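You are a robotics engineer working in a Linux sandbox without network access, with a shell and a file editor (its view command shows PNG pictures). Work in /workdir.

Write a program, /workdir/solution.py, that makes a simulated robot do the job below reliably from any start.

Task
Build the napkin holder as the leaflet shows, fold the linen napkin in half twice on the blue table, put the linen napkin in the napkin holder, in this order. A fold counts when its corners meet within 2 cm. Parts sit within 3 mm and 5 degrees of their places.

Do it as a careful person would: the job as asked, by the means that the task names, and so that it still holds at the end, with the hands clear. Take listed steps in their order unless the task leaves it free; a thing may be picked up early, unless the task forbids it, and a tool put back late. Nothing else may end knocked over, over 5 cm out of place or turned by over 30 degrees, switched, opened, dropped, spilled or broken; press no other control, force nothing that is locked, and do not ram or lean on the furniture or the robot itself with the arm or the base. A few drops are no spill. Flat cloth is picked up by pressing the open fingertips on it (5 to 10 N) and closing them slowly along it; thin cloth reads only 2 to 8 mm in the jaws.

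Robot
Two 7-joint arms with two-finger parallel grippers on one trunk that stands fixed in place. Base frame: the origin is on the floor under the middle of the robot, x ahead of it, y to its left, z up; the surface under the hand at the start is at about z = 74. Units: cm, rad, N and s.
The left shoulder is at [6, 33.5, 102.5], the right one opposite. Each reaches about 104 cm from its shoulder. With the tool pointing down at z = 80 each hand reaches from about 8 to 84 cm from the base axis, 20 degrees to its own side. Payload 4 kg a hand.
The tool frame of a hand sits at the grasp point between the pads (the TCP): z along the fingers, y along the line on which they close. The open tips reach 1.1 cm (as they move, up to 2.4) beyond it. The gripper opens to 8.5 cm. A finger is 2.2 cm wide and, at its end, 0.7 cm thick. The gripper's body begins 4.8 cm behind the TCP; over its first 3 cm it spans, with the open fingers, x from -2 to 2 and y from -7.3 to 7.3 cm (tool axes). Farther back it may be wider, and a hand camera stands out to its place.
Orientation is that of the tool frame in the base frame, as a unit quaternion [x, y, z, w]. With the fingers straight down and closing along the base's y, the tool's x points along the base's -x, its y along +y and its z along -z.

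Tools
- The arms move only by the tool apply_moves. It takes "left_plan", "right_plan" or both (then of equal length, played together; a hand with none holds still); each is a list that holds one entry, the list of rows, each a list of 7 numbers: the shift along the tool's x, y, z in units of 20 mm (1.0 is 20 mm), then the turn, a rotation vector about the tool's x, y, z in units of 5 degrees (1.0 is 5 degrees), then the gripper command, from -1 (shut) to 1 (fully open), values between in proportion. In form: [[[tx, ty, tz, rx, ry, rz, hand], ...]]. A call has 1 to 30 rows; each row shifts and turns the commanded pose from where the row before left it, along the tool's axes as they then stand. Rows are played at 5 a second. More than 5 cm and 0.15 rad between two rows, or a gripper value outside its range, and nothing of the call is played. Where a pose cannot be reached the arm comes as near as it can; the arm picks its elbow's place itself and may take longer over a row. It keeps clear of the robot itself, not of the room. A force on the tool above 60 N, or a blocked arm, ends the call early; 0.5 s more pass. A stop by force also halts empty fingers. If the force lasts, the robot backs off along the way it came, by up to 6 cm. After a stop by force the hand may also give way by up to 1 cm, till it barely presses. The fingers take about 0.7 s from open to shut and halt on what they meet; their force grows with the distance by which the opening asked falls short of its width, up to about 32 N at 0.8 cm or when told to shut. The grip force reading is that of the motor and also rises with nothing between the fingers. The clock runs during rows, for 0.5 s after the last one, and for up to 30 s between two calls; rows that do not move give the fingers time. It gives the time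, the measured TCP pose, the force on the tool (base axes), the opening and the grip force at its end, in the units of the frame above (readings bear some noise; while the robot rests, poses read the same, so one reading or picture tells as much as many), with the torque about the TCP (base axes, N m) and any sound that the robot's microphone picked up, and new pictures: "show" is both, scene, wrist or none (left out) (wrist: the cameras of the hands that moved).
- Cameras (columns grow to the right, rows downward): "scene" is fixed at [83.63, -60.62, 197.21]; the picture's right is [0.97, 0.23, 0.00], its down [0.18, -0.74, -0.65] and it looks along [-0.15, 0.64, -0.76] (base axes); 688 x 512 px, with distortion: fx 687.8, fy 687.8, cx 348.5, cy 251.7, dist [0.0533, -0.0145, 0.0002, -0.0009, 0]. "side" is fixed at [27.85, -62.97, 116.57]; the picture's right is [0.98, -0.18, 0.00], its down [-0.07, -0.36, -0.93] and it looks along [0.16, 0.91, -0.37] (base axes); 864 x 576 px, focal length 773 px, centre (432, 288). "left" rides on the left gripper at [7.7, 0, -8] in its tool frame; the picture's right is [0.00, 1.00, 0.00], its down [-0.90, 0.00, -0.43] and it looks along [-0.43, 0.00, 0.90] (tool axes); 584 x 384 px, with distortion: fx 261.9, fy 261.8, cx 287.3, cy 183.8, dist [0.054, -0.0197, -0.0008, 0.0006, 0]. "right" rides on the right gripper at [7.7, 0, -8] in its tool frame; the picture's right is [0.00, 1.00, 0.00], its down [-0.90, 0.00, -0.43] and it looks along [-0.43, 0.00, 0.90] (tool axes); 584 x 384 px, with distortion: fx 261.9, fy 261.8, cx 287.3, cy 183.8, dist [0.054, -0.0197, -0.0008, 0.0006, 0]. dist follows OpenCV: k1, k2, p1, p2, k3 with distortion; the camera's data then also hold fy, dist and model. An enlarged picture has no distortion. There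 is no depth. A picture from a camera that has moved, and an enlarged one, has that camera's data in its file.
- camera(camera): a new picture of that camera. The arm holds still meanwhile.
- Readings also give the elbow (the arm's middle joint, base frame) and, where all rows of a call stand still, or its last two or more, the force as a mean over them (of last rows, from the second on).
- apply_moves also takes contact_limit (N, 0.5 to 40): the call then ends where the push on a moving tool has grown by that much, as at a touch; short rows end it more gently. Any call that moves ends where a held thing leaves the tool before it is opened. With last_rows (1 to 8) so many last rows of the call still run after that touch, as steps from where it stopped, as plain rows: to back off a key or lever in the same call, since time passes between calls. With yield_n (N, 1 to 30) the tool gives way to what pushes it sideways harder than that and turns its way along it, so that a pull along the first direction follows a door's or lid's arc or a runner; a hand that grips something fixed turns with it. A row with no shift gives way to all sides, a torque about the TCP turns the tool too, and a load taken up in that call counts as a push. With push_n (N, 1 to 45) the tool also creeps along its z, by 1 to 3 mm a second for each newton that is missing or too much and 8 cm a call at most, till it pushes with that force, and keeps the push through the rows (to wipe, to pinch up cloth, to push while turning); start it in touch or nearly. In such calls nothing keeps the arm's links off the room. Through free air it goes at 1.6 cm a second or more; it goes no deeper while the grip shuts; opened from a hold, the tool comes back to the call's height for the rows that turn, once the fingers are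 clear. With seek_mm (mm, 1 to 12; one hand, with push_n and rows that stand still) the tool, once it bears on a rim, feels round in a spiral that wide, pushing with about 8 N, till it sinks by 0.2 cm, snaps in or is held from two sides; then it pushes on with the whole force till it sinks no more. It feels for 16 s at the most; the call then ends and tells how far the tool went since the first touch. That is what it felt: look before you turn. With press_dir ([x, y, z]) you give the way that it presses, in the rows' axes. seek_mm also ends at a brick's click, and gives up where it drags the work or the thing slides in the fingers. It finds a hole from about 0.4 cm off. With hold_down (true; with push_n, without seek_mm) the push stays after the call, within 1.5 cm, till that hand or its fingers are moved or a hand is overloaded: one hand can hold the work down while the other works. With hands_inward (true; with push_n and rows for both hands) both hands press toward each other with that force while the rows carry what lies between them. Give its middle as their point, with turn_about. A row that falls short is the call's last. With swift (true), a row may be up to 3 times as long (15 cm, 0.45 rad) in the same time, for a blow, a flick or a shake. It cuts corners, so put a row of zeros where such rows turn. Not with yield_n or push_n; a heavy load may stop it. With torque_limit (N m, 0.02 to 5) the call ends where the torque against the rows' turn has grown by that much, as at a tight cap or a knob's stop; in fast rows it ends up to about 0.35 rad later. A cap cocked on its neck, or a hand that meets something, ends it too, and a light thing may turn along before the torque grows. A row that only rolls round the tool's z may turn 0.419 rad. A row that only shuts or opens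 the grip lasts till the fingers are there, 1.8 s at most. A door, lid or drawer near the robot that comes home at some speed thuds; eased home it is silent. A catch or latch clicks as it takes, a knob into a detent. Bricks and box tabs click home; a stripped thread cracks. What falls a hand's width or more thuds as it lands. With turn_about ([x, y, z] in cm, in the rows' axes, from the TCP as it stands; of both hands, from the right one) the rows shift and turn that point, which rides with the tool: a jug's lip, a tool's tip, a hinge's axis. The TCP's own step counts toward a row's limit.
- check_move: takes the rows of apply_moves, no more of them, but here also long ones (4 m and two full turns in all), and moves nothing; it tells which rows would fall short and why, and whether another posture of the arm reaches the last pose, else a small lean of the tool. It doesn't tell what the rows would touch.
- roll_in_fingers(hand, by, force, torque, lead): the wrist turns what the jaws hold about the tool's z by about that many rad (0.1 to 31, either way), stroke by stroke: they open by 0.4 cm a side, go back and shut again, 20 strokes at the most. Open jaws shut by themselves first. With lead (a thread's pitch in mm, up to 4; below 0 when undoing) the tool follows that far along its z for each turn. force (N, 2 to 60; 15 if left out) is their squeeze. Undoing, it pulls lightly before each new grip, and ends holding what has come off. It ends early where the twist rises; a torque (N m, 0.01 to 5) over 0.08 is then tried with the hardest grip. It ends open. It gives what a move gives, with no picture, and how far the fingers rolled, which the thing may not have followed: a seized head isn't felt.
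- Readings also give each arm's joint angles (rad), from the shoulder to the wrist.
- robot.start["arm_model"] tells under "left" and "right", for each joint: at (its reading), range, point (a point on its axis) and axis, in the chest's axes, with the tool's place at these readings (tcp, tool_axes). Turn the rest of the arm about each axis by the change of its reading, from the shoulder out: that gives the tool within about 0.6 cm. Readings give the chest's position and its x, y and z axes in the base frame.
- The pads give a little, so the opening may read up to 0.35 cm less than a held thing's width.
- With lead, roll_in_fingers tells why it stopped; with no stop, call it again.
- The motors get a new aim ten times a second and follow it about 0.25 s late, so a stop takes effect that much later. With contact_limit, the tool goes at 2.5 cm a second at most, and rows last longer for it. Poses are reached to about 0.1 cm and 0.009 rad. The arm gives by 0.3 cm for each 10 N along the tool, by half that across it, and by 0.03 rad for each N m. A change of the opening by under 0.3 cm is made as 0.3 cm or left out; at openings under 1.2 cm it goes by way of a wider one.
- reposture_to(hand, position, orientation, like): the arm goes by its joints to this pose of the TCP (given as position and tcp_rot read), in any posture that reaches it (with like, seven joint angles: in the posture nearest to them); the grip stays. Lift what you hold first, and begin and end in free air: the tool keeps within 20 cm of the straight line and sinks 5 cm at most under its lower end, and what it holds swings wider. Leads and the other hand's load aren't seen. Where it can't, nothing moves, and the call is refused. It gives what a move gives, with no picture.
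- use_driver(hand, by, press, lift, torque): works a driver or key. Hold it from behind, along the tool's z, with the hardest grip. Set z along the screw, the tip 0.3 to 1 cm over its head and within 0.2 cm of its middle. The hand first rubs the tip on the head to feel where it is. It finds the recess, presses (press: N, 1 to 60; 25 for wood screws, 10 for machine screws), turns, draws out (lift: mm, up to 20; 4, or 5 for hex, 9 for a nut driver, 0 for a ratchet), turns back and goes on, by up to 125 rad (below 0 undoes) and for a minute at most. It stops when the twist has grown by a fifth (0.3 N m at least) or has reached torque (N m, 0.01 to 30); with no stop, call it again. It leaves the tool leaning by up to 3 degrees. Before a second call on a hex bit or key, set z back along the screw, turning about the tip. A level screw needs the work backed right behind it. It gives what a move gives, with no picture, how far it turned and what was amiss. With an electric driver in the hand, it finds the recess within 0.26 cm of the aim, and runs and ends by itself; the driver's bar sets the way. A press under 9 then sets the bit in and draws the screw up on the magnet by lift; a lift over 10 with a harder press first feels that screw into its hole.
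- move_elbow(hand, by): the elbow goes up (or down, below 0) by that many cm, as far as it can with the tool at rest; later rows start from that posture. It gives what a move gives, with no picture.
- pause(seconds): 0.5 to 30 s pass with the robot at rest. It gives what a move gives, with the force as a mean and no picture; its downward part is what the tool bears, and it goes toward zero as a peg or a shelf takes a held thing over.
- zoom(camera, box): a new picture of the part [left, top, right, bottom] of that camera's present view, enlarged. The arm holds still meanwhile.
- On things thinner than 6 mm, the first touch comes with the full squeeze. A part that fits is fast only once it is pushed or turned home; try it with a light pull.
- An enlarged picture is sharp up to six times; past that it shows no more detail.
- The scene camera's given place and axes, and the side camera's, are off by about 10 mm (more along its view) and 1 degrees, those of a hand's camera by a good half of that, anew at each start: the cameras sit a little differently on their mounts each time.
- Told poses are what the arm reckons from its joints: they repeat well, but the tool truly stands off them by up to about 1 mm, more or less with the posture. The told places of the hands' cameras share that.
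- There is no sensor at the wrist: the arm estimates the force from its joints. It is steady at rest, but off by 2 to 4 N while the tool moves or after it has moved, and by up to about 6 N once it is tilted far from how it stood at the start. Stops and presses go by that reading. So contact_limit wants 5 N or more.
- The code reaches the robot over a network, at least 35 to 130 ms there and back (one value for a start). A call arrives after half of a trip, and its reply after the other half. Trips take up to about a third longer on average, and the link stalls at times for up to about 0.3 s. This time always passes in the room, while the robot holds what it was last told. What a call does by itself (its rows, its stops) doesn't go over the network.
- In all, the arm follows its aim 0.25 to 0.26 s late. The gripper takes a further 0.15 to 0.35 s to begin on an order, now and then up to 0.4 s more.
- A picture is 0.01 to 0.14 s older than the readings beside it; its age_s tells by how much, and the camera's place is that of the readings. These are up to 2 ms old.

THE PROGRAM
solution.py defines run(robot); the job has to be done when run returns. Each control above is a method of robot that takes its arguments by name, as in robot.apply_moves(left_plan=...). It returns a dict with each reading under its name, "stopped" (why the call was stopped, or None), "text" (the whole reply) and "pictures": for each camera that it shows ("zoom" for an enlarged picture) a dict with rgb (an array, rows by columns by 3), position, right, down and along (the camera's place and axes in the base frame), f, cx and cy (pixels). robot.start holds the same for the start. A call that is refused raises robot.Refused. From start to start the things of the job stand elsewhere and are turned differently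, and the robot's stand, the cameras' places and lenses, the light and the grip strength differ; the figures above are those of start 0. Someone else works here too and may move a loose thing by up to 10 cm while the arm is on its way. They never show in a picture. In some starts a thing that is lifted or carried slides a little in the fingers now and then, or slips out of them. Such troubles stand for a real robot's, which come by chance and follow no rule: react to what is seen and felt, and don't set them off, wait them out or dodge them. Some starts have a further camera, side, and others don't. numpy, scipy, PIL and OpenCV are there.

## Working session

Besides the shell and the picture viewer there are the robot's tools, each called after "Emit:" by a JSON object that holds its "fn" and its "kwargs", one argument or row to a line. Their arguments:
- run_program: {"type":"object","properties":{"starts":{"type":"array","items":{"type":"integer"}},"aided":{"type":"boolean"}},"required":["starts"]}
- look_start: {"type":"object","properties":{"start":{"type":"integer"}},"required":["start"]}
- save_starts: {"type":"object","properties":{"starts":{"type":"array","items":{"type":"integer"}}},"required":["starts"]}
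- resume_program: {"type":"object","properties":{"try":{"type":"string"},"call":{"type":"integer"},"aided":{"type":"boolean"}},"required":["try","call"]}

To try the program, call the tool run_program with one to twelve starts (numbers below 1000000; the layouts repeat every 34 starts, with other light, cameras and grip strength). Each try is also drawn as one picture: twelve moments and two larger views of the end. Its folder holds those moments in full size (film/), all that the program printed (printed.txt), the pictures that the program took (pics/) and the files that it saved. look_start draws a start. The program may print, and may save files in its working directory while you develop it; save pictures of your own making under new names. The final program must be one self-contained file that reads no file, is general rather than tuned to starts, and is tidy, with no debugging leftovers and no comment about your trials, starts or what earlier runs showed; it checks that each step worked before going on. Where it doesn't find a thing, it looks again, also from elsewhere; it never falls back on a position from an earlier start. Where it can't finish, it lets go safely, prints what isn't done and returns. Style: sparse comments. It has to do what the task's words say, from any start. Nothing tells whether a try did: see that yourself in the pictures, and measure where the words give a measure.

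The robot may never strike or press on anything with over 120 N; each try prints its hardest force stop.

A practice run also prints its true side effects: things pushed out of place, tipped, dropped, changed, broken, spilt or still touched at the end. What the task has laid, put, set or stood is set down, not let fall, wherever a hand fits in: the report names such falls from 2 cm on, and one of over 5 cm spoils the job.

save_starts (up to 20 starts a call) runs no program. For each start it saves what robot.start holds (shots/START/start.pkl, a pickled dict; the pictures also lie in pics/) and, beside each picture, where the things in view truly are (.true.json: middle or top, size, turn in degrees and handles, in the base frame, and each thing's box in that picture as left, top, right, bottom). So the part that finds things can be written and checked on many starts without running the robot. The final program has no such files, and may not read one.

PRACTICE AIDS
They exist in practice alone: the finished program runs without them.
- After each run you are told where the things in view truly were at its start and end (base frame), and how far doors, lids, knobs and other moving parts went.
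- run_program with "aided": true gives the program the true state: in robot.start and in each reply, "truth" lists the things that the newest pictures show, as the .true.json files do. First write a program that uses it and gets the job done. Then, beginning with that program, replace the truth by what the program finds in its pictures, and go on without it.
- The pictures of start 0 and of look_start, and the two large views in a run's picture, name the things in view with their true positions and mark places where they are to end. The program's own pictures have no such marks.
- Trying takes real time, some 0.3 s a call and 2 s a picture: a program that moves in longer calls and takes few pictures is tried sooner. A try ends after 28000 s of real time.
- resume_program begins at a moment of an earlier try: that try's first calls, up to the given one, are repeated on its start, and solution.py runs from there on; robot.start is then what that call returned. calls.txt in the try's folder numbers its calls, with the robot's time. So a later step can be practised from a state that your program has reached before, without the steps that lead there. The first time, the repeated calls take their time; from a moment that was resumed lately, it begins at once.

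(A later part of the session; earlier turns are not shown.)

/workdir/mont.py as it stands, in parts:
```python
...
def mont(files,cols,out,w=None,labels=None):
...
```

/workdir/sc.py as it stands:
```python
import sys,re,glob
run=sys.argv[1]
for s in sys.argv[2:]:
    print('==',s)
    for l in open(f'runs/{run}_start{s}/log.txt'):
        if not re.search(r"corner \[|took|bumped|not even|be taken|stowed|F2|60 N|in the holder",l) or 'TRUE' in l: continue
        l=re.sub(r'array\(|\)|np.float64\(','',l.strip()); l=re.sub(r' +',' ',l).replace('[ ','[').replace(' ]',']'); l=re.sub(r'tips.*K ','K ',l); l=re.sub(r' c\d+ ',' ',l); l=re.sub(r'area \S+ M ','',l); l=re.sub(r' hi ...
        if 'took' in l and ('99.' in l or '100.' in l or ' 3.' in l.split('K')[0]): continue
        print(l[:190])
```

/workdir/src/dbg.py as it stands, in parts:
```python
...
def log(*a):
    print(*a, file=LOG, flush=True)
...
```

```bash
cd /workdir; python3 sc.py 065 120 106 113 116 111 137 144
```

```text
== 120
[792s v94] corner [30.95 42.03] [66.45 41.83] 17.25 [3.4 3.5]
[812s v95] took w 0.2 0.2 K [[32.7,42.1,76.2],[32.4,41.9,76.0],[66.7,42.2,74.1],[67.0,41.8,74.1]] top 76.5
[820s v96] took w 0.2 0.2 K [[65.0,41.7,76.6],[65.8,41.4,76.5],[67.1,42.7,74.1],[67.4,42.4,74.1]] top 77.8
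[836s v98] seen [59.79 32.59] a 0.12 size 18.01 18.53 F2 max 1.9 x [-1. -0. 0.4 0.7] y [-0.1 -0.4 0.3 0.] z [74.9 74.8 74.1 74.1] top 76.5
[859s v100] seen [48.08 32.18] a -0.02 size 18.34 18.27 F2 max 1.8 x [-0. -0. -0.1 0.2] y [-1. -0. 0.4 0.7] z [74.5 74.7 74.1 74.1] top 76.5
[874s v101] seen [41.94 32.22] a 0.00 size 14.10 18.14 F2 max 1.9 x [-0.2 -0.2 0.1 0.3] y [-1. 0.1 0.4 0.6] z [74. 74.1 72.9 73.2] top 76.5
[874s v101] corner [30.82 40.94] [48.56 40.96] 17.55 [3.53 3.5]
[891s v102] took w 0.28 0.28 K [[32.1,39.3,75.6],[32.1,40.3,76.1],[32.2,40.6,76.0],[32.6,40.7,76.2]] top 76.8
[902s v104] took w 0.32 0.28 K [[60.7,11.8,78.6],[60.5,12.3,79.7],[60.6,12.2,79.9],[59.9,12.7,79.9]] top 79.9
[916s v105] stowed area 0.238 size 18.06 17.65 off [0.73 0.45] out 9.8 F2 max 2.6 x [0.2 0.6 -0.1 -0.6] y [-1.5 0. 0.6 0.8] z [76.4 76.4 77.2 77.2] top 78.8
== 106
[803s v77] corner [31.04 43.1] [66.53 42.81] 17.4 [3.34 3.48]
[821s v78] took w 0.2 0.2 K [[32.1,43.0,76.1],[31.8,42.9,76.0],[66.5,43.1,74.1],[66.6,42.9,74.1]] top 76.5
[830s v79] took w 0.2 0.2 K [[65.7,42.6,76.6],[66.6,42.5,76.6],[66.4,43.7,74.1],[66.5,43.4,74.1]] top 77.6
[848s v81] seen [60.11 33.44] a 0.14 size 17.60 18.83 F2 max 1.4 x [-0.4 0.8 -0.2 -0.1] y [-0.1 -0.3 0.4 0.1] z [75. 74.7 74.1 74.1] top 76.4
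[870s v83] seen [48.53 32.74] a -0.03 size 18.62 17.30 F2 max 0.9 x [0.1 0.2 -0.4 -0.] y [-0.4 0.5 -0.1 -0.1] z [74.3 74.5 74.1 74.1] top 76.3
[885s v84] seen [42.05 32.67] a 0.00 size 14.25 17.25 F2 max 1.6 x [0.1 0.1 -0.2 0.] y [-0.3 0.6 -0.1 -0.1] z [74.3 74.5 73.1 73.3] top 76.3
[885s v84] corner [30.55 40.8] [48.58 40.95] 16.65 [3.82 3.82]
[903s v85] took w 0.41 0.92 K [[32.3,40.3,76.0],[32.5,41.5,76.4],[31.8,40.6,76.0],[32.1,40.6,76.0]] top 76.7
[915s v87] took w 0.48 0.36 K [[62.4,12.7,79.4],[61.9,13.6,80.4],[62.9,12.4,79.7],[62.6,12.6,79.7]] top 80.4
[927s v88] stowed area 0.242 size 18.61 18.09 off [0.63 1.39] out 10.6 F2 max 1.8 x [-0.2 0.2 0. -0.] y [-0.2 1. -0.5 -0.3] z [76.1 76.3 77.2 77.] top 77.6
== 113
[436s v54] corner [31.01 42.9] [66.51 42.9] 17.7 [3.43 3.43]
[454s v55] took w 0.21 0.21 K [[32.6,42.5,76.0],[31.8,42.5,76.0],[66.2,42.8,74.1],[67.1,43.0,74.1]] top 76.5
[462s v56] took w 0.21 0.21 K [[65.3,42.2,76.2],[66.7,42.3,76.3],[65.8,43.7,74.1],[66.6,44.1,74.1]] top 77.7
[479s v58] seen [59.99 33.23] a 0.22 size 18.40 18.55 F2 max 1.5 x [0. 0.6 -0.7 0.1] y [-0.5 -0.3 0.2 0.6] z [74.4 74.7 74.1 74.1] top 76.4
[500s v60] seen [48.65 32.78] a -0.03 size 18.42 18.80 F2 max 1.3 x [0.4 0.3 -0.3 -0.5] y [0. 0.4 -0.6 0.2] z [74.4 74.7 74.1 74.1] top 76.0
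[514s v61] seen [42.03 32.72] a 0.00 size 14.09 18.64 F2 max 2.6 x [0.1 -0.1 0.5 -0.3] y [0.1 0.5 -0.8 0.2] z [74. 74.2 72. 72.6] top 76.0
[514s v61] corner [30.57 41.7] [48.38 41.7] 18.15 [3.87 3.87]
[532s v62] took w 0.36 0.57 K [[32.3,41.4,76.1],[32.1,41.6,76.2],[31.3,40.6,75.7],[31.3,41.4,76.1]] top 76.2
[544s v64] took w 0.4 0.53 K [[61.0,12.0,79.6],[60.8,12.2,79.8],[62.2,10.9,79.2],[61.8,11.4,80.0]] top 80.0
[556s v65] stowed area 0.246 size 18.17 17.84 off [0.41 0.86] out 9.8 F2 max 1.8 x [-0.3 -0.1 -0. 0.5] y [0.2 0.5 -0.8 0.2] z [76. 75.9 77.2 76.1] top 77.2
== 116
[577s v58] corner [26.24 48.78] [61.74 48.58] 17.7 [3.12 3.22]
[595s v59] took w 0.2 0.2 K [[27.3,48.6,76.1],[27.0,48.4,75.9],[61.8,48.5,74.1],[62.0,48.9,74.1]] top 76.3
[603s v60] took w 0.2 0.2 K [[61.0,48.4,76.3],[61.8,48.1,76.2],[61.8,48.7,74.1],[61.9,49.1,74.1]] top 77.2
[619s v62] seen [54.2 39.42] a 0.07 size 18.25 18.60 F2 max 1.8 x [-0.2 0.4 -0.2 -0.1] y [0.1 -0.3 -0.1 0.3] z [75.1 75.7 74.1 74.1] top 75.7
[642s v64] seen [43.23 39.26] a -0.01 size 18.61 18.63 F2 max 1.6 x [-0.2 0.2 0.1 -0.2] y [-0.1 0.3 -0.2 0.] z [75. 75.6 74.1 74.1] top 75.6
[656s v65] seen [36.97 39.35] a 0.00 size 14.40 18.48 F2 max 2.2 x [-0.2 0.1 0.4 -0.2] y [-0.1 0.3 -0.2 -0.1] z [74.6 75.3 73.2 73.5] top 75.5
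[656s v65] corner [25.56 48.3] [43.57 48.3] 18.0 [3.81 3.81]
[675s v66] took w 0.28 0.4 K [[27.0,47.8,76.1],[27.2,48.1,76.2],[27.0,47.5,75.8],[26.8,47.8,76.0]] top 76.7
[686s v68] took w 0.36 0.4 K [[57.8,18.7,79.7],[57.4,19.0,79.8],[58.2,18.3,79.4],[58.3,18.4,79.7]] top 79.8
[701s v69] stowed area 0.258 size 18.24 18.51 off [0.13 0.52] out 10.3 F2 max 1.3 x [-0. 0.1 -0.1 0.2] y [0.3 0.1 -0.2 -0.1] z [76. 75.9 77.2 76.4] top 77.2
== 111
[582s v56] corner [30.87 49.97] [66.37 49.86] 17.85 [3.55 3.61]
[601s v57] took w 0.21 0.21 K [[32.3,49.7,76.0],[31.4,48.8,75.7],[66.4,50.2,74.1],[66.6,50.3,74.3]] top 76.4
[610s v58] took w 0.21 0.21 K [[65.1,49.3,76.2],[66.7,48.7,76.0],[66.2,50.8,74.1],[66.2,50.9,74.2]] top 77.8
[630s v60] seen [58.5 40.01] a 0.10 size 18.52 18.56 F2 max 1.3 x [-0.3 0.6 -0.1 -0.1] y [0.6 -0.2 -0.2 -0.2] z [74.5 74.8 74.1 74.2] top 76.3
[655s v62] seen [48.63 39.52] a -0.03 size 18.73 18.41 F2 max 1.2 x [-0.7 0.2 0.3 0.2] y [-0.1 0.5 -0.1 -0.1] z [74.4 74.8 74.1 74.2] top 76.1
[670s v63] seen [42.17 39.5] a 0.00 size 14.40 18.00 F2 max 1.4 x [-0.7 -0. 0.5 0.4] y [-0.2 0.4 -0.1 -0.1] z [73.8 74.5 73.3 73.4] top 76.2
[670s v63] corner [30.94 48.15] [49.07 48.12] 17.55 [3.48 3.48]
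[690s v64] took w 0.29 0.51 K [[31.7,47.9,76.2],[32.7,48.4,76.3],[32.5,47.8,75.9],[32.6,47.9,76.0]] top 76.8
[702s v66] took w 0.29 0.36 K [[59.4,18.3,80.1],[58.5,18.8,80.2],[59.1,18.1,79.7],[58.7,18.4,79.7]] top 80.2
[716s v67] stowed area 0.246 size 18.61 17.84 off [0.33 1.3] out 10.2 F2 max 1.4 x [0.8 0.1 -0.3 -0.5] y [-0.1 0.3 -0.2 0.] z [76.1 75.9 76.9 76.7] top 77.3
== 137
[714s v72] mishap the first fold is not even w 8.48 2.08
== 144
[590s v65] mishap the first fold is not even w 8.52 2.08
[806s v83] mishap the first fold is not even w 8.52 2.08
```

```bash
cd /workdir; python3 sc.py 065 133 129 146 141 109; python3 sumry.py 065 s
```

```text
== 133
[464s v43] corner [21.47 46.63] [56.96 45.82] 17.85 [3.03 3.43]
[483s v44] took w 0.2 0.2 K [[22.3,46.6,76.1],[22.4,45.9,75.8],[57.2,45.7,74.1],[56.7,46.2,74.2]] top 76.1
[491s v45] took w 0.2 0.2 K [[56.4,45.5,76.2],[56.9,44.8,75.9],[57.1,45.8,74.1],[56.5,46.3,74.2]] top 77.0
[507s v47] seen [48.57 36.93] a 0.01 size 18.22 18.46 F2 max 1.6 x [0.3 0. 0.1 -0.5] y [0.1 -0.6 0. 0.4] z [74.2 75.4 74.1 74.2] top 75.6
[530s v49] seen [38.28 36.5] a -0.01 size 18.46 18.15 F2 max 1.4 x [-0.1 0.3 0.1 -0.3] y [0.3 -0. 0.2 -0.4] z [74.2 75.4 74.1 74.2] top 75.6
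[545s v50] seen [32.04 36.54] a -0.00 size 14.06 18.36 F2 max 1.7 x [-0.1 -0.1 0.3 -0.2] y [0.4 -0. 0.2 -0.4] z [73.5 74.7 73.1 73.3] top 75.4
[545s v50] corner [20.84 45.47] [38.7 45.14] 17.7 [3.65 3.71]
[564s v51] took w 0.29 0.49 K [[22.3,45.7,76.3],[22.5,45.5,76.3],[22.3,45.3,76.0],[22.0,44.9,76.0]] top 76.6
[576s v53] took w 0.32 0.4 K [[54.7,17.4,80.3],[54.5,17.5,80.0],[55.1,16.9,79.9],[55.3,16.8,79.6]] top 80.3
[590s v54] stowed area 0.248 size 18.06 18.22 off [0.77 0.81] out 10.2 F2 max 0.8 x [-0.1 0.1 -0.2 0.] y [0.4 -0.1 0. -0.4] z [76.1 75.9 76.4 76.1] top 77.1
== 129
[437s v48] corner [20.96 45.83] [56.45 45.58] 17.89 [3.59 3.71]
[455s v49] took w 0.2 0.2 K [[21.6,45.8,76.1],[21.7,45.0,75.7],[57.0,45.3,74.1],[56.3,45.9,74.1]] top 76.2
[463s v50] took w 0.2 0.24 K [[56.0,45.3,76.4],[56.6,44.5,75.9],[56.9,45.4,74.1],[56.3,45.8,74.1]] top 77.5
[479s v52] seen [48.54 36.72] a 0.02 size 18.53 18.44 F2 max 1.0 x [0.1 0.2 0.2 -0.4] y [0.2 -0.4 -0.1 0.2] z [74.6 74.6 74.1 74.1] top 76.0
[503s v54] seen [38.67 36.14] a -0.03 size 18.31 18.23 F2 max 0.8 x [-0.2 0.2 0.2 -0.2] y [0.1 0. 0.2 -0.5] z [74.5 74.5 74.1 74.1] top 76.1
[518s v55] seen [31.99 36.17] a 0.00 size 13.80 18.24 F2 max 0.9 x [-0.2 0.1 0.3 -0.1] y [0.1 0. 0.2 -0.5] z [73.7 73.9 73.4 73.2] top 75.7
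[518s v55] corner [20.88 44.86] [38.58 45.] 17.71 [3.67 3.67]
[537s v56] took w 0.32 0.43 K [[21.5,45.0,76.3],[21.8,44.8,76.3],[21.8,44.7,76.1],[21.4,44.3,76.0]] top 76.5
[549s v58] took w 0.32 0.41 K [[51.0,14.3,80.4],[50.6,14.5,80.2],[51.0,14.0,80.1],[51.3,13.8,79.8]] top 80.4
[565s v59] stowed area 0.240 size 17.92 18.36 off [1.23 1.06] out 10.4 F2 max 0.6 x [0.1 0.1 -0.2 -0.] y [0.2 -0.1 0.1 -0.3] z [75.9 75.9 76.3 76.2] top 77.0
== 146
[476s v51] corner [26.24 41.88] [61.74 41.69] 17.7 [3.31 3.41]
[494s v52] took w 0.2 0.2 K [[27.8,41.8,76.0],[26.7,41.6,75.9],[61.6,42.0,74.1],[62.1,42.0,74.4]] top 76.0
[502s v53] took w 0.2 0.2 K [[60.4,41.5,76.3],[62.1,41.4,76.3],[61.9,42.1,74.1],[62.4,42.0,74.4]] top 77.0
[519s v55] seen [53.87 32.87] a 0.01 size 18.52 18.75 F2 max 1.4 x [-0.8 0.5 -0.2 0.3] y [0.2 -0.1 0. -0.1] z [74.5 74.9 74.1 74.3] top 76.3
[543s v57] seen [43.54 32.26] a -0.02 size 18.74 18.46 F2 max 1.4 x [-0.3 0.1 0. 0.1] y [-0.8 0.5 -0.2 0.3] z [74.4 74.9 74.1 74.3] top 76.3
[558s v58] seen [37.3 32.22] a 0.00 size 14.40 18.45 F2 max 1.5 x [-0.2 -0.1 0.1 0.1] y [-0.7 0.5 -0.1 0.3] z [73.4 74.3 73.2 73.5] top 76.1
[558s v58] corner [25.61 41.1] [43.75 41.11] 17.85 [3.94 3.94]
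[576s v59] took w 0.36 0.36 K [[27.1,40.3,75.9],[27.5,41.2,76.3],[27.2,40.6,75.9],[27.4,41.1,76.1]] top 76.5
[588s v61] took w 0.48 0.4 K [[56.8,12.4,79.2],[56.0,13.0,79.4],[57.1,12.3,79.4],[56.4,12.7,79.6]] top 79.6
[602s v62] stowed area 0.247 size 18.19 18.07 off [0.41 0.91] out 10.2 F2 max 0.8 x [0.2 0. -0.1 -0.2] y [-0.4 0.2 -0.2 0.3] z [75.9 75.9 76.2 75.9] top 77.2
== 141
[559s v59] corner [31.2 41.92] [66.7 41.51] 17.85 [3.14 3.34]
[577s v60] took w 0.2 0.2 K [[32.0,41.9,76.1],[31.8,41.4,75.9],[66.7,41.7,74.1],[66.6,41.9,74.6]] top 76.1
[584s v61] took w 0.2 0.2 K [[66.1,41.5,76.4],[67.0,41.0,76.2],[66.6,41.8,74.1],[66.5,42.0,74.8]] top 77.3
[601s v63] seen [58.85 32.54] a 0.02 size 18.33 18.77 F2 max 0.9 x [-0.1 0.5 -0.2 -0.3] y [0.2 -0.2 -0.2 0.2] z [74.2 74.2 74.1 74.1] top 75.8
[622s v65] seen [48.2 31.9] a -0.01 size 18.57 18.40 F2 max 0.9 x [-0.2 0.2 0.2 -0.1] y [-0.1 0.5 -0.2 -0.3] z [74.2 74.2 74.1 74.1] top 75.8
[637s v66] seen [41.94 31.92] a 0.00 size 14.10 18.45 F2 max 0.9 x [-0.2 0.2 0.2 -0.1] y [-0.1 0.5 -0.3 -0.3] z [73.2 73.4 73. 73.1] top 75.5
[637s v66] corner [30.56 40.8] [48.54 40.87] 17.85 [3.77 3.77]
[655s v67] took w 0.33 0.45 K [[31.8,40.6,76.1],[32.0,41.0,76.3],[32.0,40.0,75.8],[31.7,40.0,75.9]] top 76.8
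[666s v69] took w 0.35 0.4 K [[62.3,12.1,79.8],[61.7,12.6,79.9],[62.4,11.7,79.3],[62.6,11.7,79.4]] top 79.9
[679s v70] stowed area 0.247 size 18.44 17.84 off [0.39 0.54] out 9.9 F2 max 0.6 x [0. 0.1 -0.3 0.1] y [0.1 0.2 -0.1 -0.3] z [76.2 76.1 76.5 76.2] top 77.1
== 109
[658s v73] corner [30.98 50.53] [66.48 50.55] 17.08 [3.32 3.31]
[677s v74] took w 0.19 0.19 K [[33.0,50.4,76.0],[32.0,50.2,75.9],[66.6,50.4,74.1],[67.3,50.5,74.1]] top 76.8
[686s v75] took w 0.19 0.19 K [[64.4,50.2,76.1],[65.9,50.2,76.3],[66.5,50.8,74.1],[67.2,51.0,74.2]] top 77.3
[704s v77] seen [58.71 41.28] a 0.06 size 18.17 18.62 F2 max 1.4 x [-0.7 0.1 -0.1 0.6] y [0.2 -0. -0.1 -0.] z [74.7 75. 74.1 74.1] top 77.2
[725s v79] seen [48.42 41.2] a -0.04 size 18.15 17.89 F2 max 1.2 x [-0.2 0.1 0.1 0.1] y [-0.5 0.1 -0.1 0.6] z [74.6 74.9 74.1 74.1] top 77.1
[740s v80] seen [41.75 41.15] a 0.00 size 13.80 17.87 F2 max 1.2 x [-0.2 -0.2 0.3 0.2] y [-0.5 0.1 -0.1 0.5] z [73.3 74. 72.9 73.1] top 77.2
[740s v80] corner [30.79 49.8] [48.34 49.5] 17.4 [3.51 3.51]
[758s v81] took w 0.36 0.48 K [[31.5,49.2,76.0],[31.9,49.4,76.2],[31.8,49.3,75.9],[31.9,49.8,76.2]] top 77.1
[770s v83] took w 0.48 0.48 K [[63.3,18.2,79.4],[62.9,18.5,79.7],[63.4,17.9,79.5],[63.0,18.3,79.8]] top 80.2
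[784s v84] stowed area 0.259 size 18.24 18.56 off [0.75 0.77] out 10.1 F2 max 0.8 x [0.1 -0.1 -0.1 -0.1] y [-0.3 0.2 -0.2 0.4] z [76.2 76.2 76.5 76.4] top 77.0
106 lane 23.12322425842285 34. lane 23.060169219970703 34 lane 23.150205612182617 34 lane 23.238466262817383 34 lane 23.15378761291504 34. v31:0.25 S v37:0.44 !not carri/0.0/0.2 v40:0.47 S !a pinch c/0.0/8.53 v43:0.48 S v49:0.31 v51:0.39 S Tr4 Tr4 v61:0.41 v63:0.27 S v69:0.40 v71:0.85 D v73:0.88 v76:0.51 v77:0.45 v81:0.25 v83:0.24 v84:0.19
109 lane 30.60207748413086 34. lane 30.596704483032227 34 lane 30.576942443847656 34 Tr4 Tr4 Tr4 Tr4 Tr4 Tr4 Tr4 Tr4 v59:0.22 S v65:0.48 v67:0.58 D v69:0.90 v72:0.52 v73:0.45 v77:0.25 v79:0.25 v80:0.19
111 lane 29.887163162231445 34 lane 29.993610382080078 34 lane 29.987548828125 34.42 lane 30.00227928161621 34. lane 29.949926376342773 34 Tr4 v30:0.24 S !a pinch c/0.0/8.51 v33:0.25 S v39:0.37 !not carri/0.32/0.08 v42:0.33 S v48:0.47 v50:0.85 D v52:0.90 v55:0.52 v56:0.46 v60:0.25 v62:0.26 v63:0.20
113 lane 23.13734245300293 34. lane 23.07379913330078 34. lane 23.11284065246582 34. lane 23.159868240356445 34 v39:0.23 S v45:0.54 v47:0.61 D !not carri/0.17/0.0 v50:1.00 v53:0.52 v54:0.45 v58:0.26 v60:0.26 v61:0.20
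116 lane 28.79330825805664 29. lane 28.872800827026367 29 lane 28.852949142456055 29 v30:0.24 S v36:0.34 v38:0.45 S v46:0.75 v48:0.83 D v50:0.95 D v52:0.91 D v54:0.91 v57:0.51 v58:0.46 v62:0.26 v64:0.26 v65:0.20
120 lane 22.294057846069336 34 lane 22.34511375427246 34. lane 22.34259796142578 34. Tr4 Tr4 Tr4 Tr4 Tr4 v81:0.22 S v86:0.50 v88:0.81 D v90:0.92 v93:0.51 v94:0.45 v98:0.25 v100:0.26 v101:0.20
129 lane 26.00433349609375 24. lane 26.112760543823242 24 lane 26.097618103027344 24 v30:0.24 S v40:0.59 v42:0.65 D v44:0.91 Tr Tr v47:0.52 v48:0.46 v52:0.26 v54:0.26 v55:0.20
133 lane 26.868057250976562 24 lane 27.015567779541016 24 lane 27.0036678314209 24.4 Tr4 Tr4 Tr4 Tr4 Tr4 Tr4 Tr4 v30:0.22 S v35:0.62 v37:0.86 D v39:0.90 Tr v42:0.51 v43:0.45 v47:0.26 v49:0.25 v50:0.20
137 lane 22.260217666625977 34 lane 22.278356552124023 34 lane 22.27347183227539 34. lane 22.286285400390625 34 Tr4 Tr4 Tr4 Tr4 Tr4 Tr4 v40:0.24 S v46:0.45 v48:0.38 S v54:0.23 v56:0.29 S !not carri/0.0/4.04 v59:0.24 S v65:0.44 v67:0.83 D v69:0.91 v72:0.52 !the first/8.48/2.08 v75:0.51 S v80:0.43 v82:0.88 D !not carri/0.16/0.0 v85:0.75 D
141 lane 21.85829734802246 34. lane 21.85837173461914 34. lane 21.941736221313477 34 Tr4 Tr4 Tr4 Tr4 Tr4 Tr4 Tr4 Tr4 Tr4 Tr4 v42:0.18 S v49:0.38 v51:0.82 D v53:0.82 D v55:0.88 v58:0.51 v59:0.45 v63:0.26 v65:0.26 v66:0.20
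144 lane 34.275123596191406 29 lane 24.129894256591797 29 lane 24.174427032470703 29 lane 24.16084098815918 29. v36:0.31 v47:0.17 S v54:0.39 v56:0.83 D v58:0.87 D v60:0.90 D v62:0.89 v65:0.51 !the first/8.52/2.08 v68:0.51 S v74:0.74 v76:0.82 D v78:0.90 D v80:0.87 v83:0.51 !the first/8.52/2.08 v86:0.51 S v93:0.46
146 lane 21.918373107910156 29 lane 22.04799461364746 29. lane 22.10405158996582 29. v30:0.20 S v43:0.39 v45:0.80 D v47:0.91 v50:0.52 v51:0.45 v55:0.26 v57:0.26 v58:0.20
```

```bash
cd /workdir; cat mont.py; ls runs/065_start120 | head -20; ls runs/065_start120/film
```

```text
import sys,cv2,numpy as np
def mont(files,cols,out,w=None,labels=None):
    ims=[]
    for i,f in enumerate(files):
        im=cv2.imread(f) if isinstance(f,str) else f.copy()
        if im is None: im=np.zeros((100,100,3),np.uint8)
        if w: im=cv2.resize(im,(w,int(im.shape[0]*w/im.shape[1])),interpolation=cv2.INTER_AREA if w<im.shape[1] else cv2.INTER_CUBIC)
        l=labels[i] if labels else (f[-28:] if isinstance(f,str) else str(i))
        cv2.putText(im,l,(4,14),cv2.FONT_HERSHEY_SIMPLEX,0.45,(0,0,0),3);cv2.putText(im,l,(4,14),cv2.FONT_HERSHEY_SIMPLEX,0.45,(255,255,255),1)
        ims.append(im)
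    H=max(i.shape[0] for i in ims);W=max(i.shape[1] for i in ims)
    rows=(len(ims)+cols-1)//cols
    M=np.zeros((rows*H,cols*W,3),np.uint8)
    for k,im in enumerate(ims):
        M[k//cols*H:k//cols*H+im.shape[0],k%cols*W:k%cols*W+im.shape[1]]=im
    cv2.imwrite(out,M)
if __name__=='__main__':
    mont(sys.argv[4:],int(sys.argv[2]),sys.argv[1],int(sys.argv[3]) or None)
calls.txt
film
film.png
log.txt
pics
printed.txt
solution.py
v000.png
v001.png
v002.png
v003.png
v004.png
v005.png
v006.png
v007.png
v008.png
v009.png
v010.png
v011.png
v012.png
00_0s.png
01_39s.png
02_68s.png
03_116s.png
04_147s.png
05_214s.png
06_278s.png
07_392s.png
08_486s.png
09_676s.png
10_798s.png
11_918s.png
```

View /workdir/runs/065_start120/film.png

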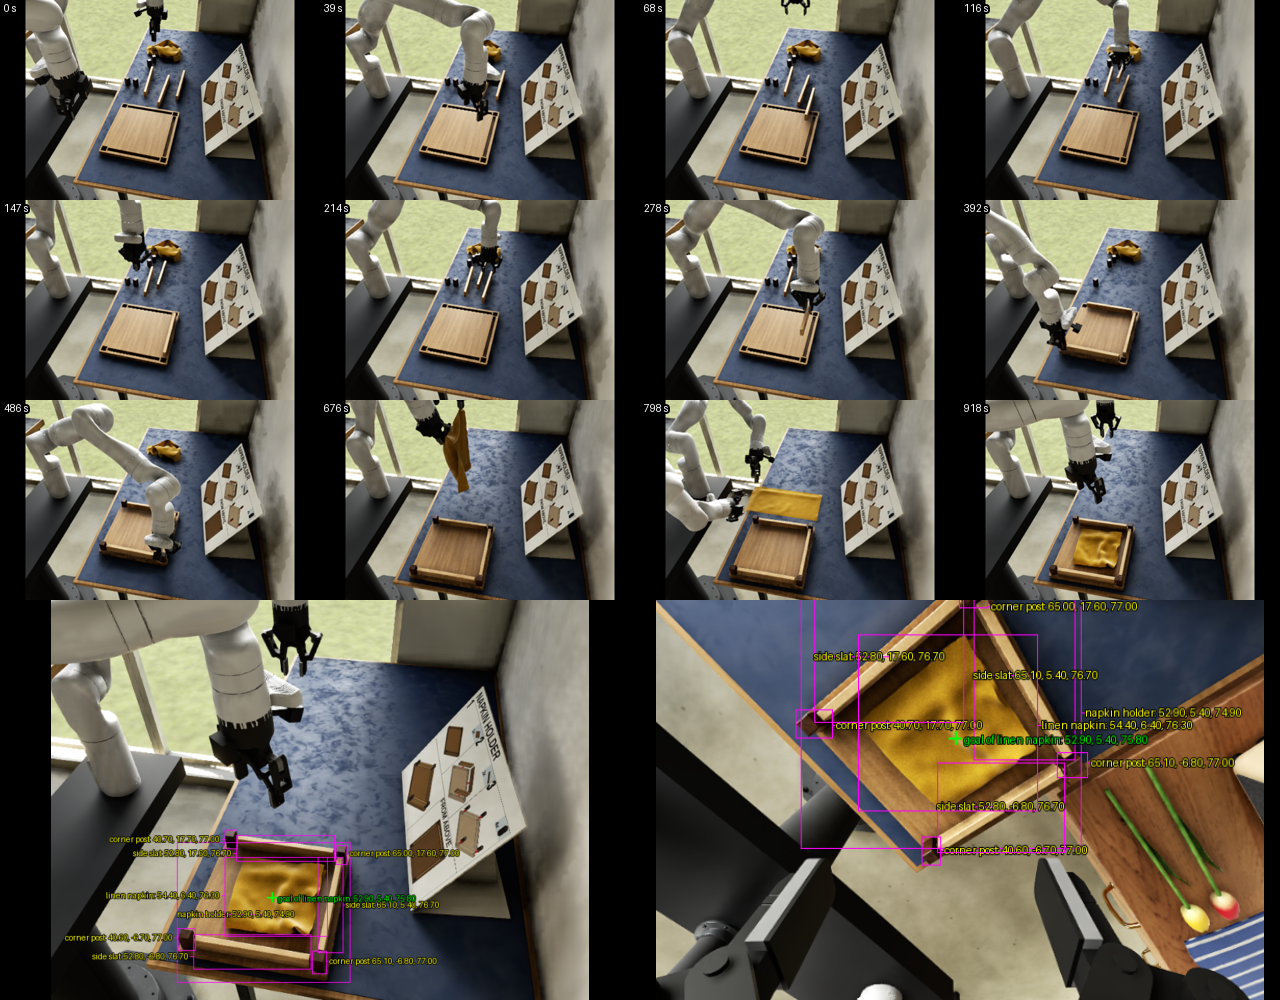

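```bash
cd /workdir; cat > crops.py <<'E'
import sys,re,cv2,numpy as np
from mont import mont
run=sys.argv[1]; out=sys.argv[2]; ims=[];labs=[]
def crop(f):
    im=cv2.imread(f); hsv=cv2.cvtColor(im,cv2.COLOR_BGR2HSV)
    m=((hsv[...,0]>17)&(hsv[...,0]<32)&(hsv[...,1]>150)).astype(np.uint8)
    m=cv2.morphologyEx(m,cv2.MORPH_OPEN,np.ones((5,5)))
    n,l,s,c=cv2.connectedComponentsWithStats(m)
    if n<2: return im[:240,:240]
    k=1+np.argmax(s[1:,4]); x,y=c[k]; r=int(max(s[k,2],s[k,3])*0.62)
    im=cv2.copyMakeBorder(im,300,300,300,300,cv2.BORDER_CONSTANT); x=int(x)+300;y=int(y)+300
    return im[y-r:y+r,x-r:x+r]
for s in sys.argv[3:]:
    L=[l for l in open(f'runs/{run}_start{s}/log.txt') if re.search(r'seen .*F2|stowed',l)]
    for l in L[-4:]:
        v=int(re.search(r' v(\d+)\]',l)[1]); ims.append(crop(f'runs/{run}_start{s}/v{v:03d}.png')); labs.append(f"{s} v{v} "+(re.search(r'F2 max \S+',l) or [''])[0]+' '+(re.search(r'top \S+',l) or [''])[0])
mont(ims,4,out,320,labs)
E
python3 crops.py 065 v/a.png 120 106 113 116
```

```text
(no output)
```

View /workdir/v/a.png

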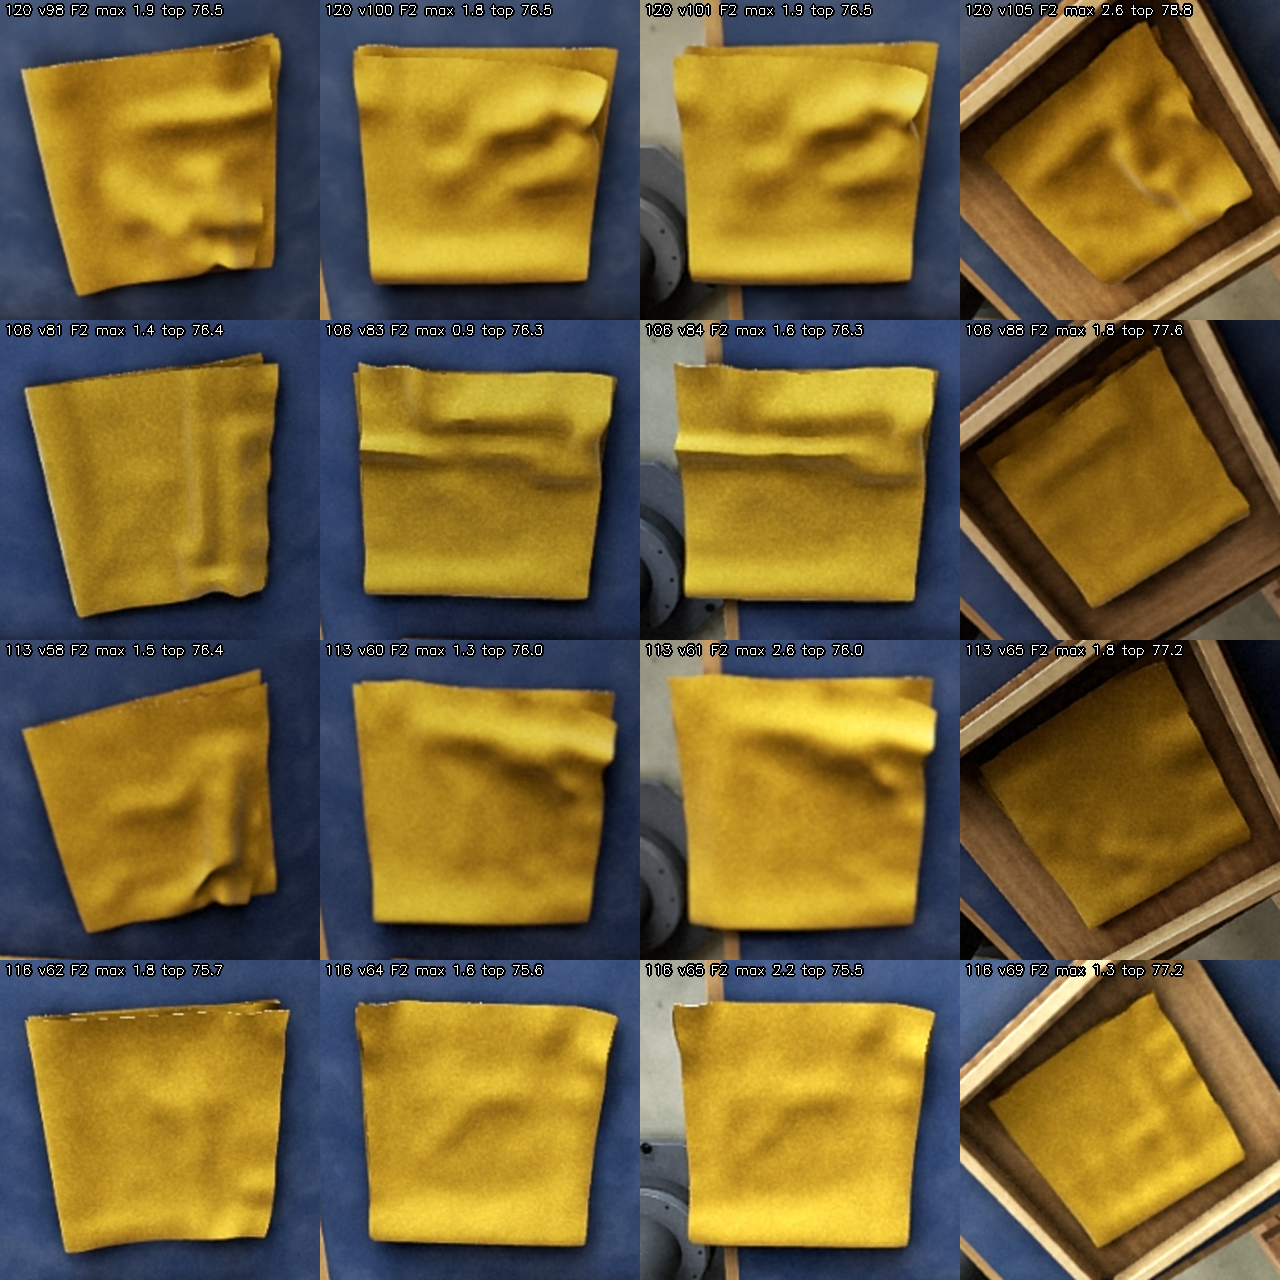

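```bash
cd /workdir; for s in 120 106 113 141 109 111 116 146; do echo == $s; grep -E "corner \[|took|F2|TEXT|STOP" runs/065_start$s/log.txt | grep -v TRUE | awk '/corner \[/{c++} c==1' | cut -c1-230 | sed 's/  */ /g' | head -6; done
```

```text
== 120
[792s c432 v94] corner [30.95 42.03] [66.45 41.83] 17.25 [3.4 3.5]
[812s c440 v95] took w 0.2 0.2 tips [32.37 39.87 75.28] [32.38 26.87 75.22] K [[32.7,42.1,76.2],[32.4,41.9,76.0],[66.7,42.2,74.1],[67.0,41.8,74.1]] top 76.5
[820s c443 v96] took w 0.2 0.2 tips [65.93 39.72 75.22] [65.35 27.43 75.94] K [[65.0,41.7,76.6],[65.8,41.4,76.5],[67.1,42.7,74.1],[67.4,42.4,74.1]] top 77.8
[826s c447 v97] took w 0.2 3.2 tips [65.92 39.76 75.2 ] [60.29 21.38 87.56] K [[64.9,41.7,76.6],[65.8,41.5,76.5],[67.2,42.8,74.1],[67.5,42.5,74.1]] top 76.6
[836s c451 v98] seen area 0.252 M [59.79 32.59] a 0.12 size 18.01 18.53 hidden 0 F2 max 1.9 x [-1. -0. 0.4 0.7] y [-0.1 -0.4 0.3 0. ] z [74.9 74.8 74.1 74.1] top 76.5
 STOP stopped in row 1 (left hand): the held thing left the tool; the commanded pose is now the measured one
== 106
[803s c411 v77] corner [31.04 43.1 ] [66.53 42.81] 17.4 [3.34 3.48]
[821s c419 v78] took w 0.2 0.2 tips [32.31 40.93 75.24] [32.38 27.83 75.23] K [[32.1,43.0,76.1],[31.8,42.9,76.0],[66.5,43.1,74.1],[66.6,42.9,74.1]] top 76.5
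[830s c422 v79] took w 0.2 0.2 tips [66.07 40.67 75.28] [65.5 28.05 75.63] K [[65.7,42.6,76.6],[66.6,42.5,76.6],[66.4,43.7,74.1],[66.5,43.4,74.1]] top 77.6
[837s c426 v80] took w 0.2 3.21 tips [66.1 40.76 75.24] [60.44 22.09 87.38] K [[65.6,42.6,76.5],[66.6,42.6,76.6],[66.4,43.7,74.1],[66.5,43.4,74.1]] top 76.6
[848s c430 v81] seen area 0.246 M [60.11 33.44] a 0.14 size 17.60 18.83 hidden 0 F2 max 1.4 x [-0.4 0.8 -0.2 -0.1] y [-0.1 -0.3 0.4 0.1] z [75. 74.7 74.1 74.1] top 76.4
[870s c441 v83] seen area 0.243 M [48.53 32.74] a -0.03 size 18.62 17.30 hidden 0 F2 max 0.9 x [ 0.1 0.2 -0.4 -0. ] y [-0.4 0.5 -0.1 -0.1] z [74.3 74.5 74.1 74.1] top 76.3
== 113
[436s c257 v54] corner [31.01 42.9 ] [66.51 42.9 ] 17.7 [3.43 3.43]
[454s c265 v55] took w 0.21 0.21 tips [32.48 40.72 75.24] [32.42 27.39 75.26] K [[32.6,42.5,76.0],[31.8,42.5,76.0],[66.2,42.8,74.1],[67.1,43.0,74.1]] top 76.5
[462s c268 v56] took w 0.21 0.21 tips [66.03 40.68 75.1 ] [65.64 27.9 75.83] K [[65.3,42.2,76.2],[66.7,42.3,76.3],[65.8,43.7,74.1],[66.6,44.1,74.1]] top 77.7
[469s c272 v57] took w 0.21 3.19 tips [65.98 40.83 75.09] [60.57 21.64 87.46] K [[65.2,42.4,76.2],[66.6,42.5,76.3],[65.8,43.7,74.1],[66.5,44.1,74.1]] top 76.4
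[479s c276 v58] seen area 0.259 M [59.99 33.23] a 0.22 size 18.40 18.55 hidden 0 F2 max 1.5 x [ 0. 0.6 -0.7 0.1] y [-0.5 -0.3 0.2 0.6] z [74.4 74.7 74.1 74.1] top 76.4
[500s c287 v60] seen area 0.262 M [48.65 32.78] a -0.03 size 18.42 18.80 hidden 0 F2 max 1.3 x [ 0.4 0.3 -0.3 -0.5] y [ 0. 0.4 -0.6 0.2] z [74.4 74.7 74.1 74.1] top 76.0
== 141
[559s c310 v59] corner [31.2 41.92] [66.7 41.51] 17.85 [3.14 3.34]
[577s c318 v60] took w 0.2 0.2 tips [32.37 39.76 75.25] [32.31 26.24 75.16] K [[32.0,41.9,76.1],[31.8,41.4,75.9],[66.7,41.7,74.1],[66.6,41.9,74.6]] top 76.1
[584s c321 v61] took w 0.2 0.2 tips [66.41 39.54 75.1 ] [65.91 26.18 75.72] K [[66.1,41.5,76.4],[67.0,41.0,76.2],[66.6,41.8,74.1],[66.5,42.0,74.8]] top 77.3
[591s c325 v62] took w 0.2 3.2 tips [66.38 39.55 75.09] [60.8 20.27 87.47] K [[66.1,41.5,76.4],[67.0,41.0,76.2],[66.6,41.8,74.1],[66.5,42.1,74.8]] top 76.4
[601s c329 v63] seen area 0.256 M [58.85 32.54] a 0.02 size 18.33 18.77 hidden 0 F2 max 0.9 x [-0.1 0.5 -0.2 -0.3] y [ 0.2 -0.2 -0.2 0.2] z [74.2 74.2 74.1 74.1] top 75.8
[622s c340 v65] seen area 0.258 M [48.2 31.9] a -0.01 size 18.57 18.40 hidden 0 F2 max 0.9 x [-0.2 0.2 0.2 -0.1] y [-0.1 0.5 -0.2 -0.3] z [74.2 74.2 74.1 74.1] top 75.8
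== 109
[658s c358 v73] corner [30.98 50.53] [66.48 50.55] 17.08 [3.32 3.31]
[677s c366 v74] took w 0.19 0.19 tips [32.23 48.3 75.2 ] [32.31 35.65 75.2 ] K [[33.0,50.4,76.0],[32.0,50.2,75.9],[66.6,50.4,74.1],[67.3,50.5,74.1]] top 76.8
[686s c369 v75] took w 0.19 0.19 tips [66.05 48.55 75.11] [65.82 36.25 76.31] K [[64.4,50.2,76.1],[65.9,50.2,76.3],[66.5,50.8,74.1],[67.2,51.0,74.2]] top 77.3
[693s c373 v76] took w 0.19 3.19 tips [66.03 48.63 75.1 ] [60.71 29.88 87.34] K [[64.4,50.2,76.1],[65.9,50.3,76.4],[66.5,50.9,74.1],[67.2,51.1,74.2]] top 77.2
[704s c377 v77] seen area 0.254 M [58.71 41.28] a 0.06 size 18.17 18.62 hidden 0 F2 max 1.4 x [-0.7 0.1 -0.1 0.6] y [ 0.2 -0. -0.1 -0. ] z [74.7 75. 74.1 74.1] top 77.2
 STOP stopped in row 1 (left hand): the held thing left the tool; the commanded pose is now the measured one
== 111
[582s c306 v56] corner [30.87 49.97] [66.37 49.86] 17.85 [3.55 3.61]
[601s c314 v57] took w 0.21 0.21 tips [32.52 47.72 75.23] [32.46 34.21 75.17] K [[32.3,49.7,76.0],[31.4,48.8,75.7],[66.4,50.2,74.1],[66.6,50.3,74.3]] top 76.4
[610s c317 v58] took w 0.21 0.21 tips [65.77 47.52 75.16] [65.2 35. 76.35] K [[65.1,49.3,76.2],[66.7,48.7,76.0],[66.2,50.8,74.1],[66.2,50.9,74.2]] top 77.8
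[618s c321 v59] took w 0.21 3.19 tips [65.69 47.74 75.1 ] [60.18 28.62 87.5 ] K [[65.0,49.5,76.2],[66.7,48.9,76.0],[65.8,49.2,74.1],[65.8,49.3,74.2]] top 76.4
[630s c325 v60] seen area 0.252 M [58.5 40.01] a 0.10 size 18.52 18.56 hidden 0 F2 max 1.3 x [-0.3 0.6 -0.1 -0.1] y [ 0.6 -0.2 -0.2 -0.2] z [74.5 74.8 74.1 74.2] top 76.3
[655s c336 v62] seen area 0.256 M [48.63 39.52] a -0.03 size 18.73 18.41 hidden 0 F2 max 1.2 x [-0.7 0.2 0.3 0.2] y [-0.1 0.5 -0.1 -0.1] z [74.4 74.8 74.1 74.2] top 76.1
== 116
[577s c315 v58] corner [26.24 48.78] [61.74 48.58] 17.7 [3.12 3.22]
[595s c323 v59] took w 0.2 0.2 tips [27.41 46.57 75.25] [27.37 33.23 75.19] K [[27.3,48.6,76.1],[27.0,48.4,75.9],[61.8,48.5,74.1],[62.0,48.9,74.1]] top 76.3
[603s c326 v60] took w 0.2 0.2 tips [61.44 46.49 75.03] [60.97 33.66 75.72] K [[61.0,48.4,76.3],[61.8,48.1,76.2],[61.8,48.7,74.1],[61.9,49.1,74.1]] top 77.2
[610s c330 v61] took w 0.2 3.2 tips [61.45 46.64 75.04] [55.86 27.58 87.48] K [[61.0,48.5,76.4],[61.8,48.2,76.3],[61.7,48.7,74.1],[61.9,49.1,74.1]] top 76.4
[619s c334 v62] seen area 0.258 M [54.2 39.42] a 0.07 size 18.25 18.60 hidden 0 F2 max 1.8 x [-0.2 0.4 -0.2 -0.1] y [ 0.1 -0.3 -0.1 0.3] z [75.1 75.7 74.1 74.1] top 75.7
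[642s c345 v64] seen area 0.260 M [43.23 39.26] a -0.01 size 18.61 18.63 hidden 0 F2 max 1.6 x [-0.2 0.2 0.1 -0.2] y [-0.1 0.3 -0.2 0. ] z [75. 75.6 74.1 74.1] top 75.6
== 146
[476s c268 v51] corner [26.24 41.88] [61.74 41.69] 17.7 [3.31 3.41]
[494s c276 v52] took w 0.2 0.2 tips [27.57 39.73 75.18] [27.52 26.37 75.21] K [[27.8,41.8,76.0],[26.7,41.6,75.9],[61.6,42.0,74.1],[62.1,42.0,74.4]] top 76.0
[502s c279 v53] took w 0.2 0.2 tips [61.27 39.65 74.97] [60.89 26.41 75.56] K [[60.4,41.5,76.3],[62.1,41.4,76.3],[61.9,42.1,74.1],[62.4,42.0,74.4]] top 77.0
[508s c283 v54] took w 0.2 3.2 tips [61.27 39.69 74.98] [55.77 20.58 87.45] K [[60.4,41.5,76.3],[62.1,41.5,76.3],[61.9,42.1,74.1],[62.4,42.0,74.4]] top 76.3
[519s c287 v55] seen area 0.256 M [53.87 32.87] a 0.01 size 18.52 18.75 hidden 0 F2 max 1.4 x [-0.8 0.5 -0.2 0.3] y [ 0.2 -0.1 0. -0.1] z [74.5 74.9 74.1 74.3] top 76.3
[543s c298 v57] seen area 0.259 M [43.54 32.26] a -0.02 size 18.74 18.46 hidden 0 F2 max 1.4 x [-0.3 0.1 0. 0.1] y [-0.8 0.5 -0.2 0.3] z [74.4 74.9 74.1 74.3] top 76.3
```

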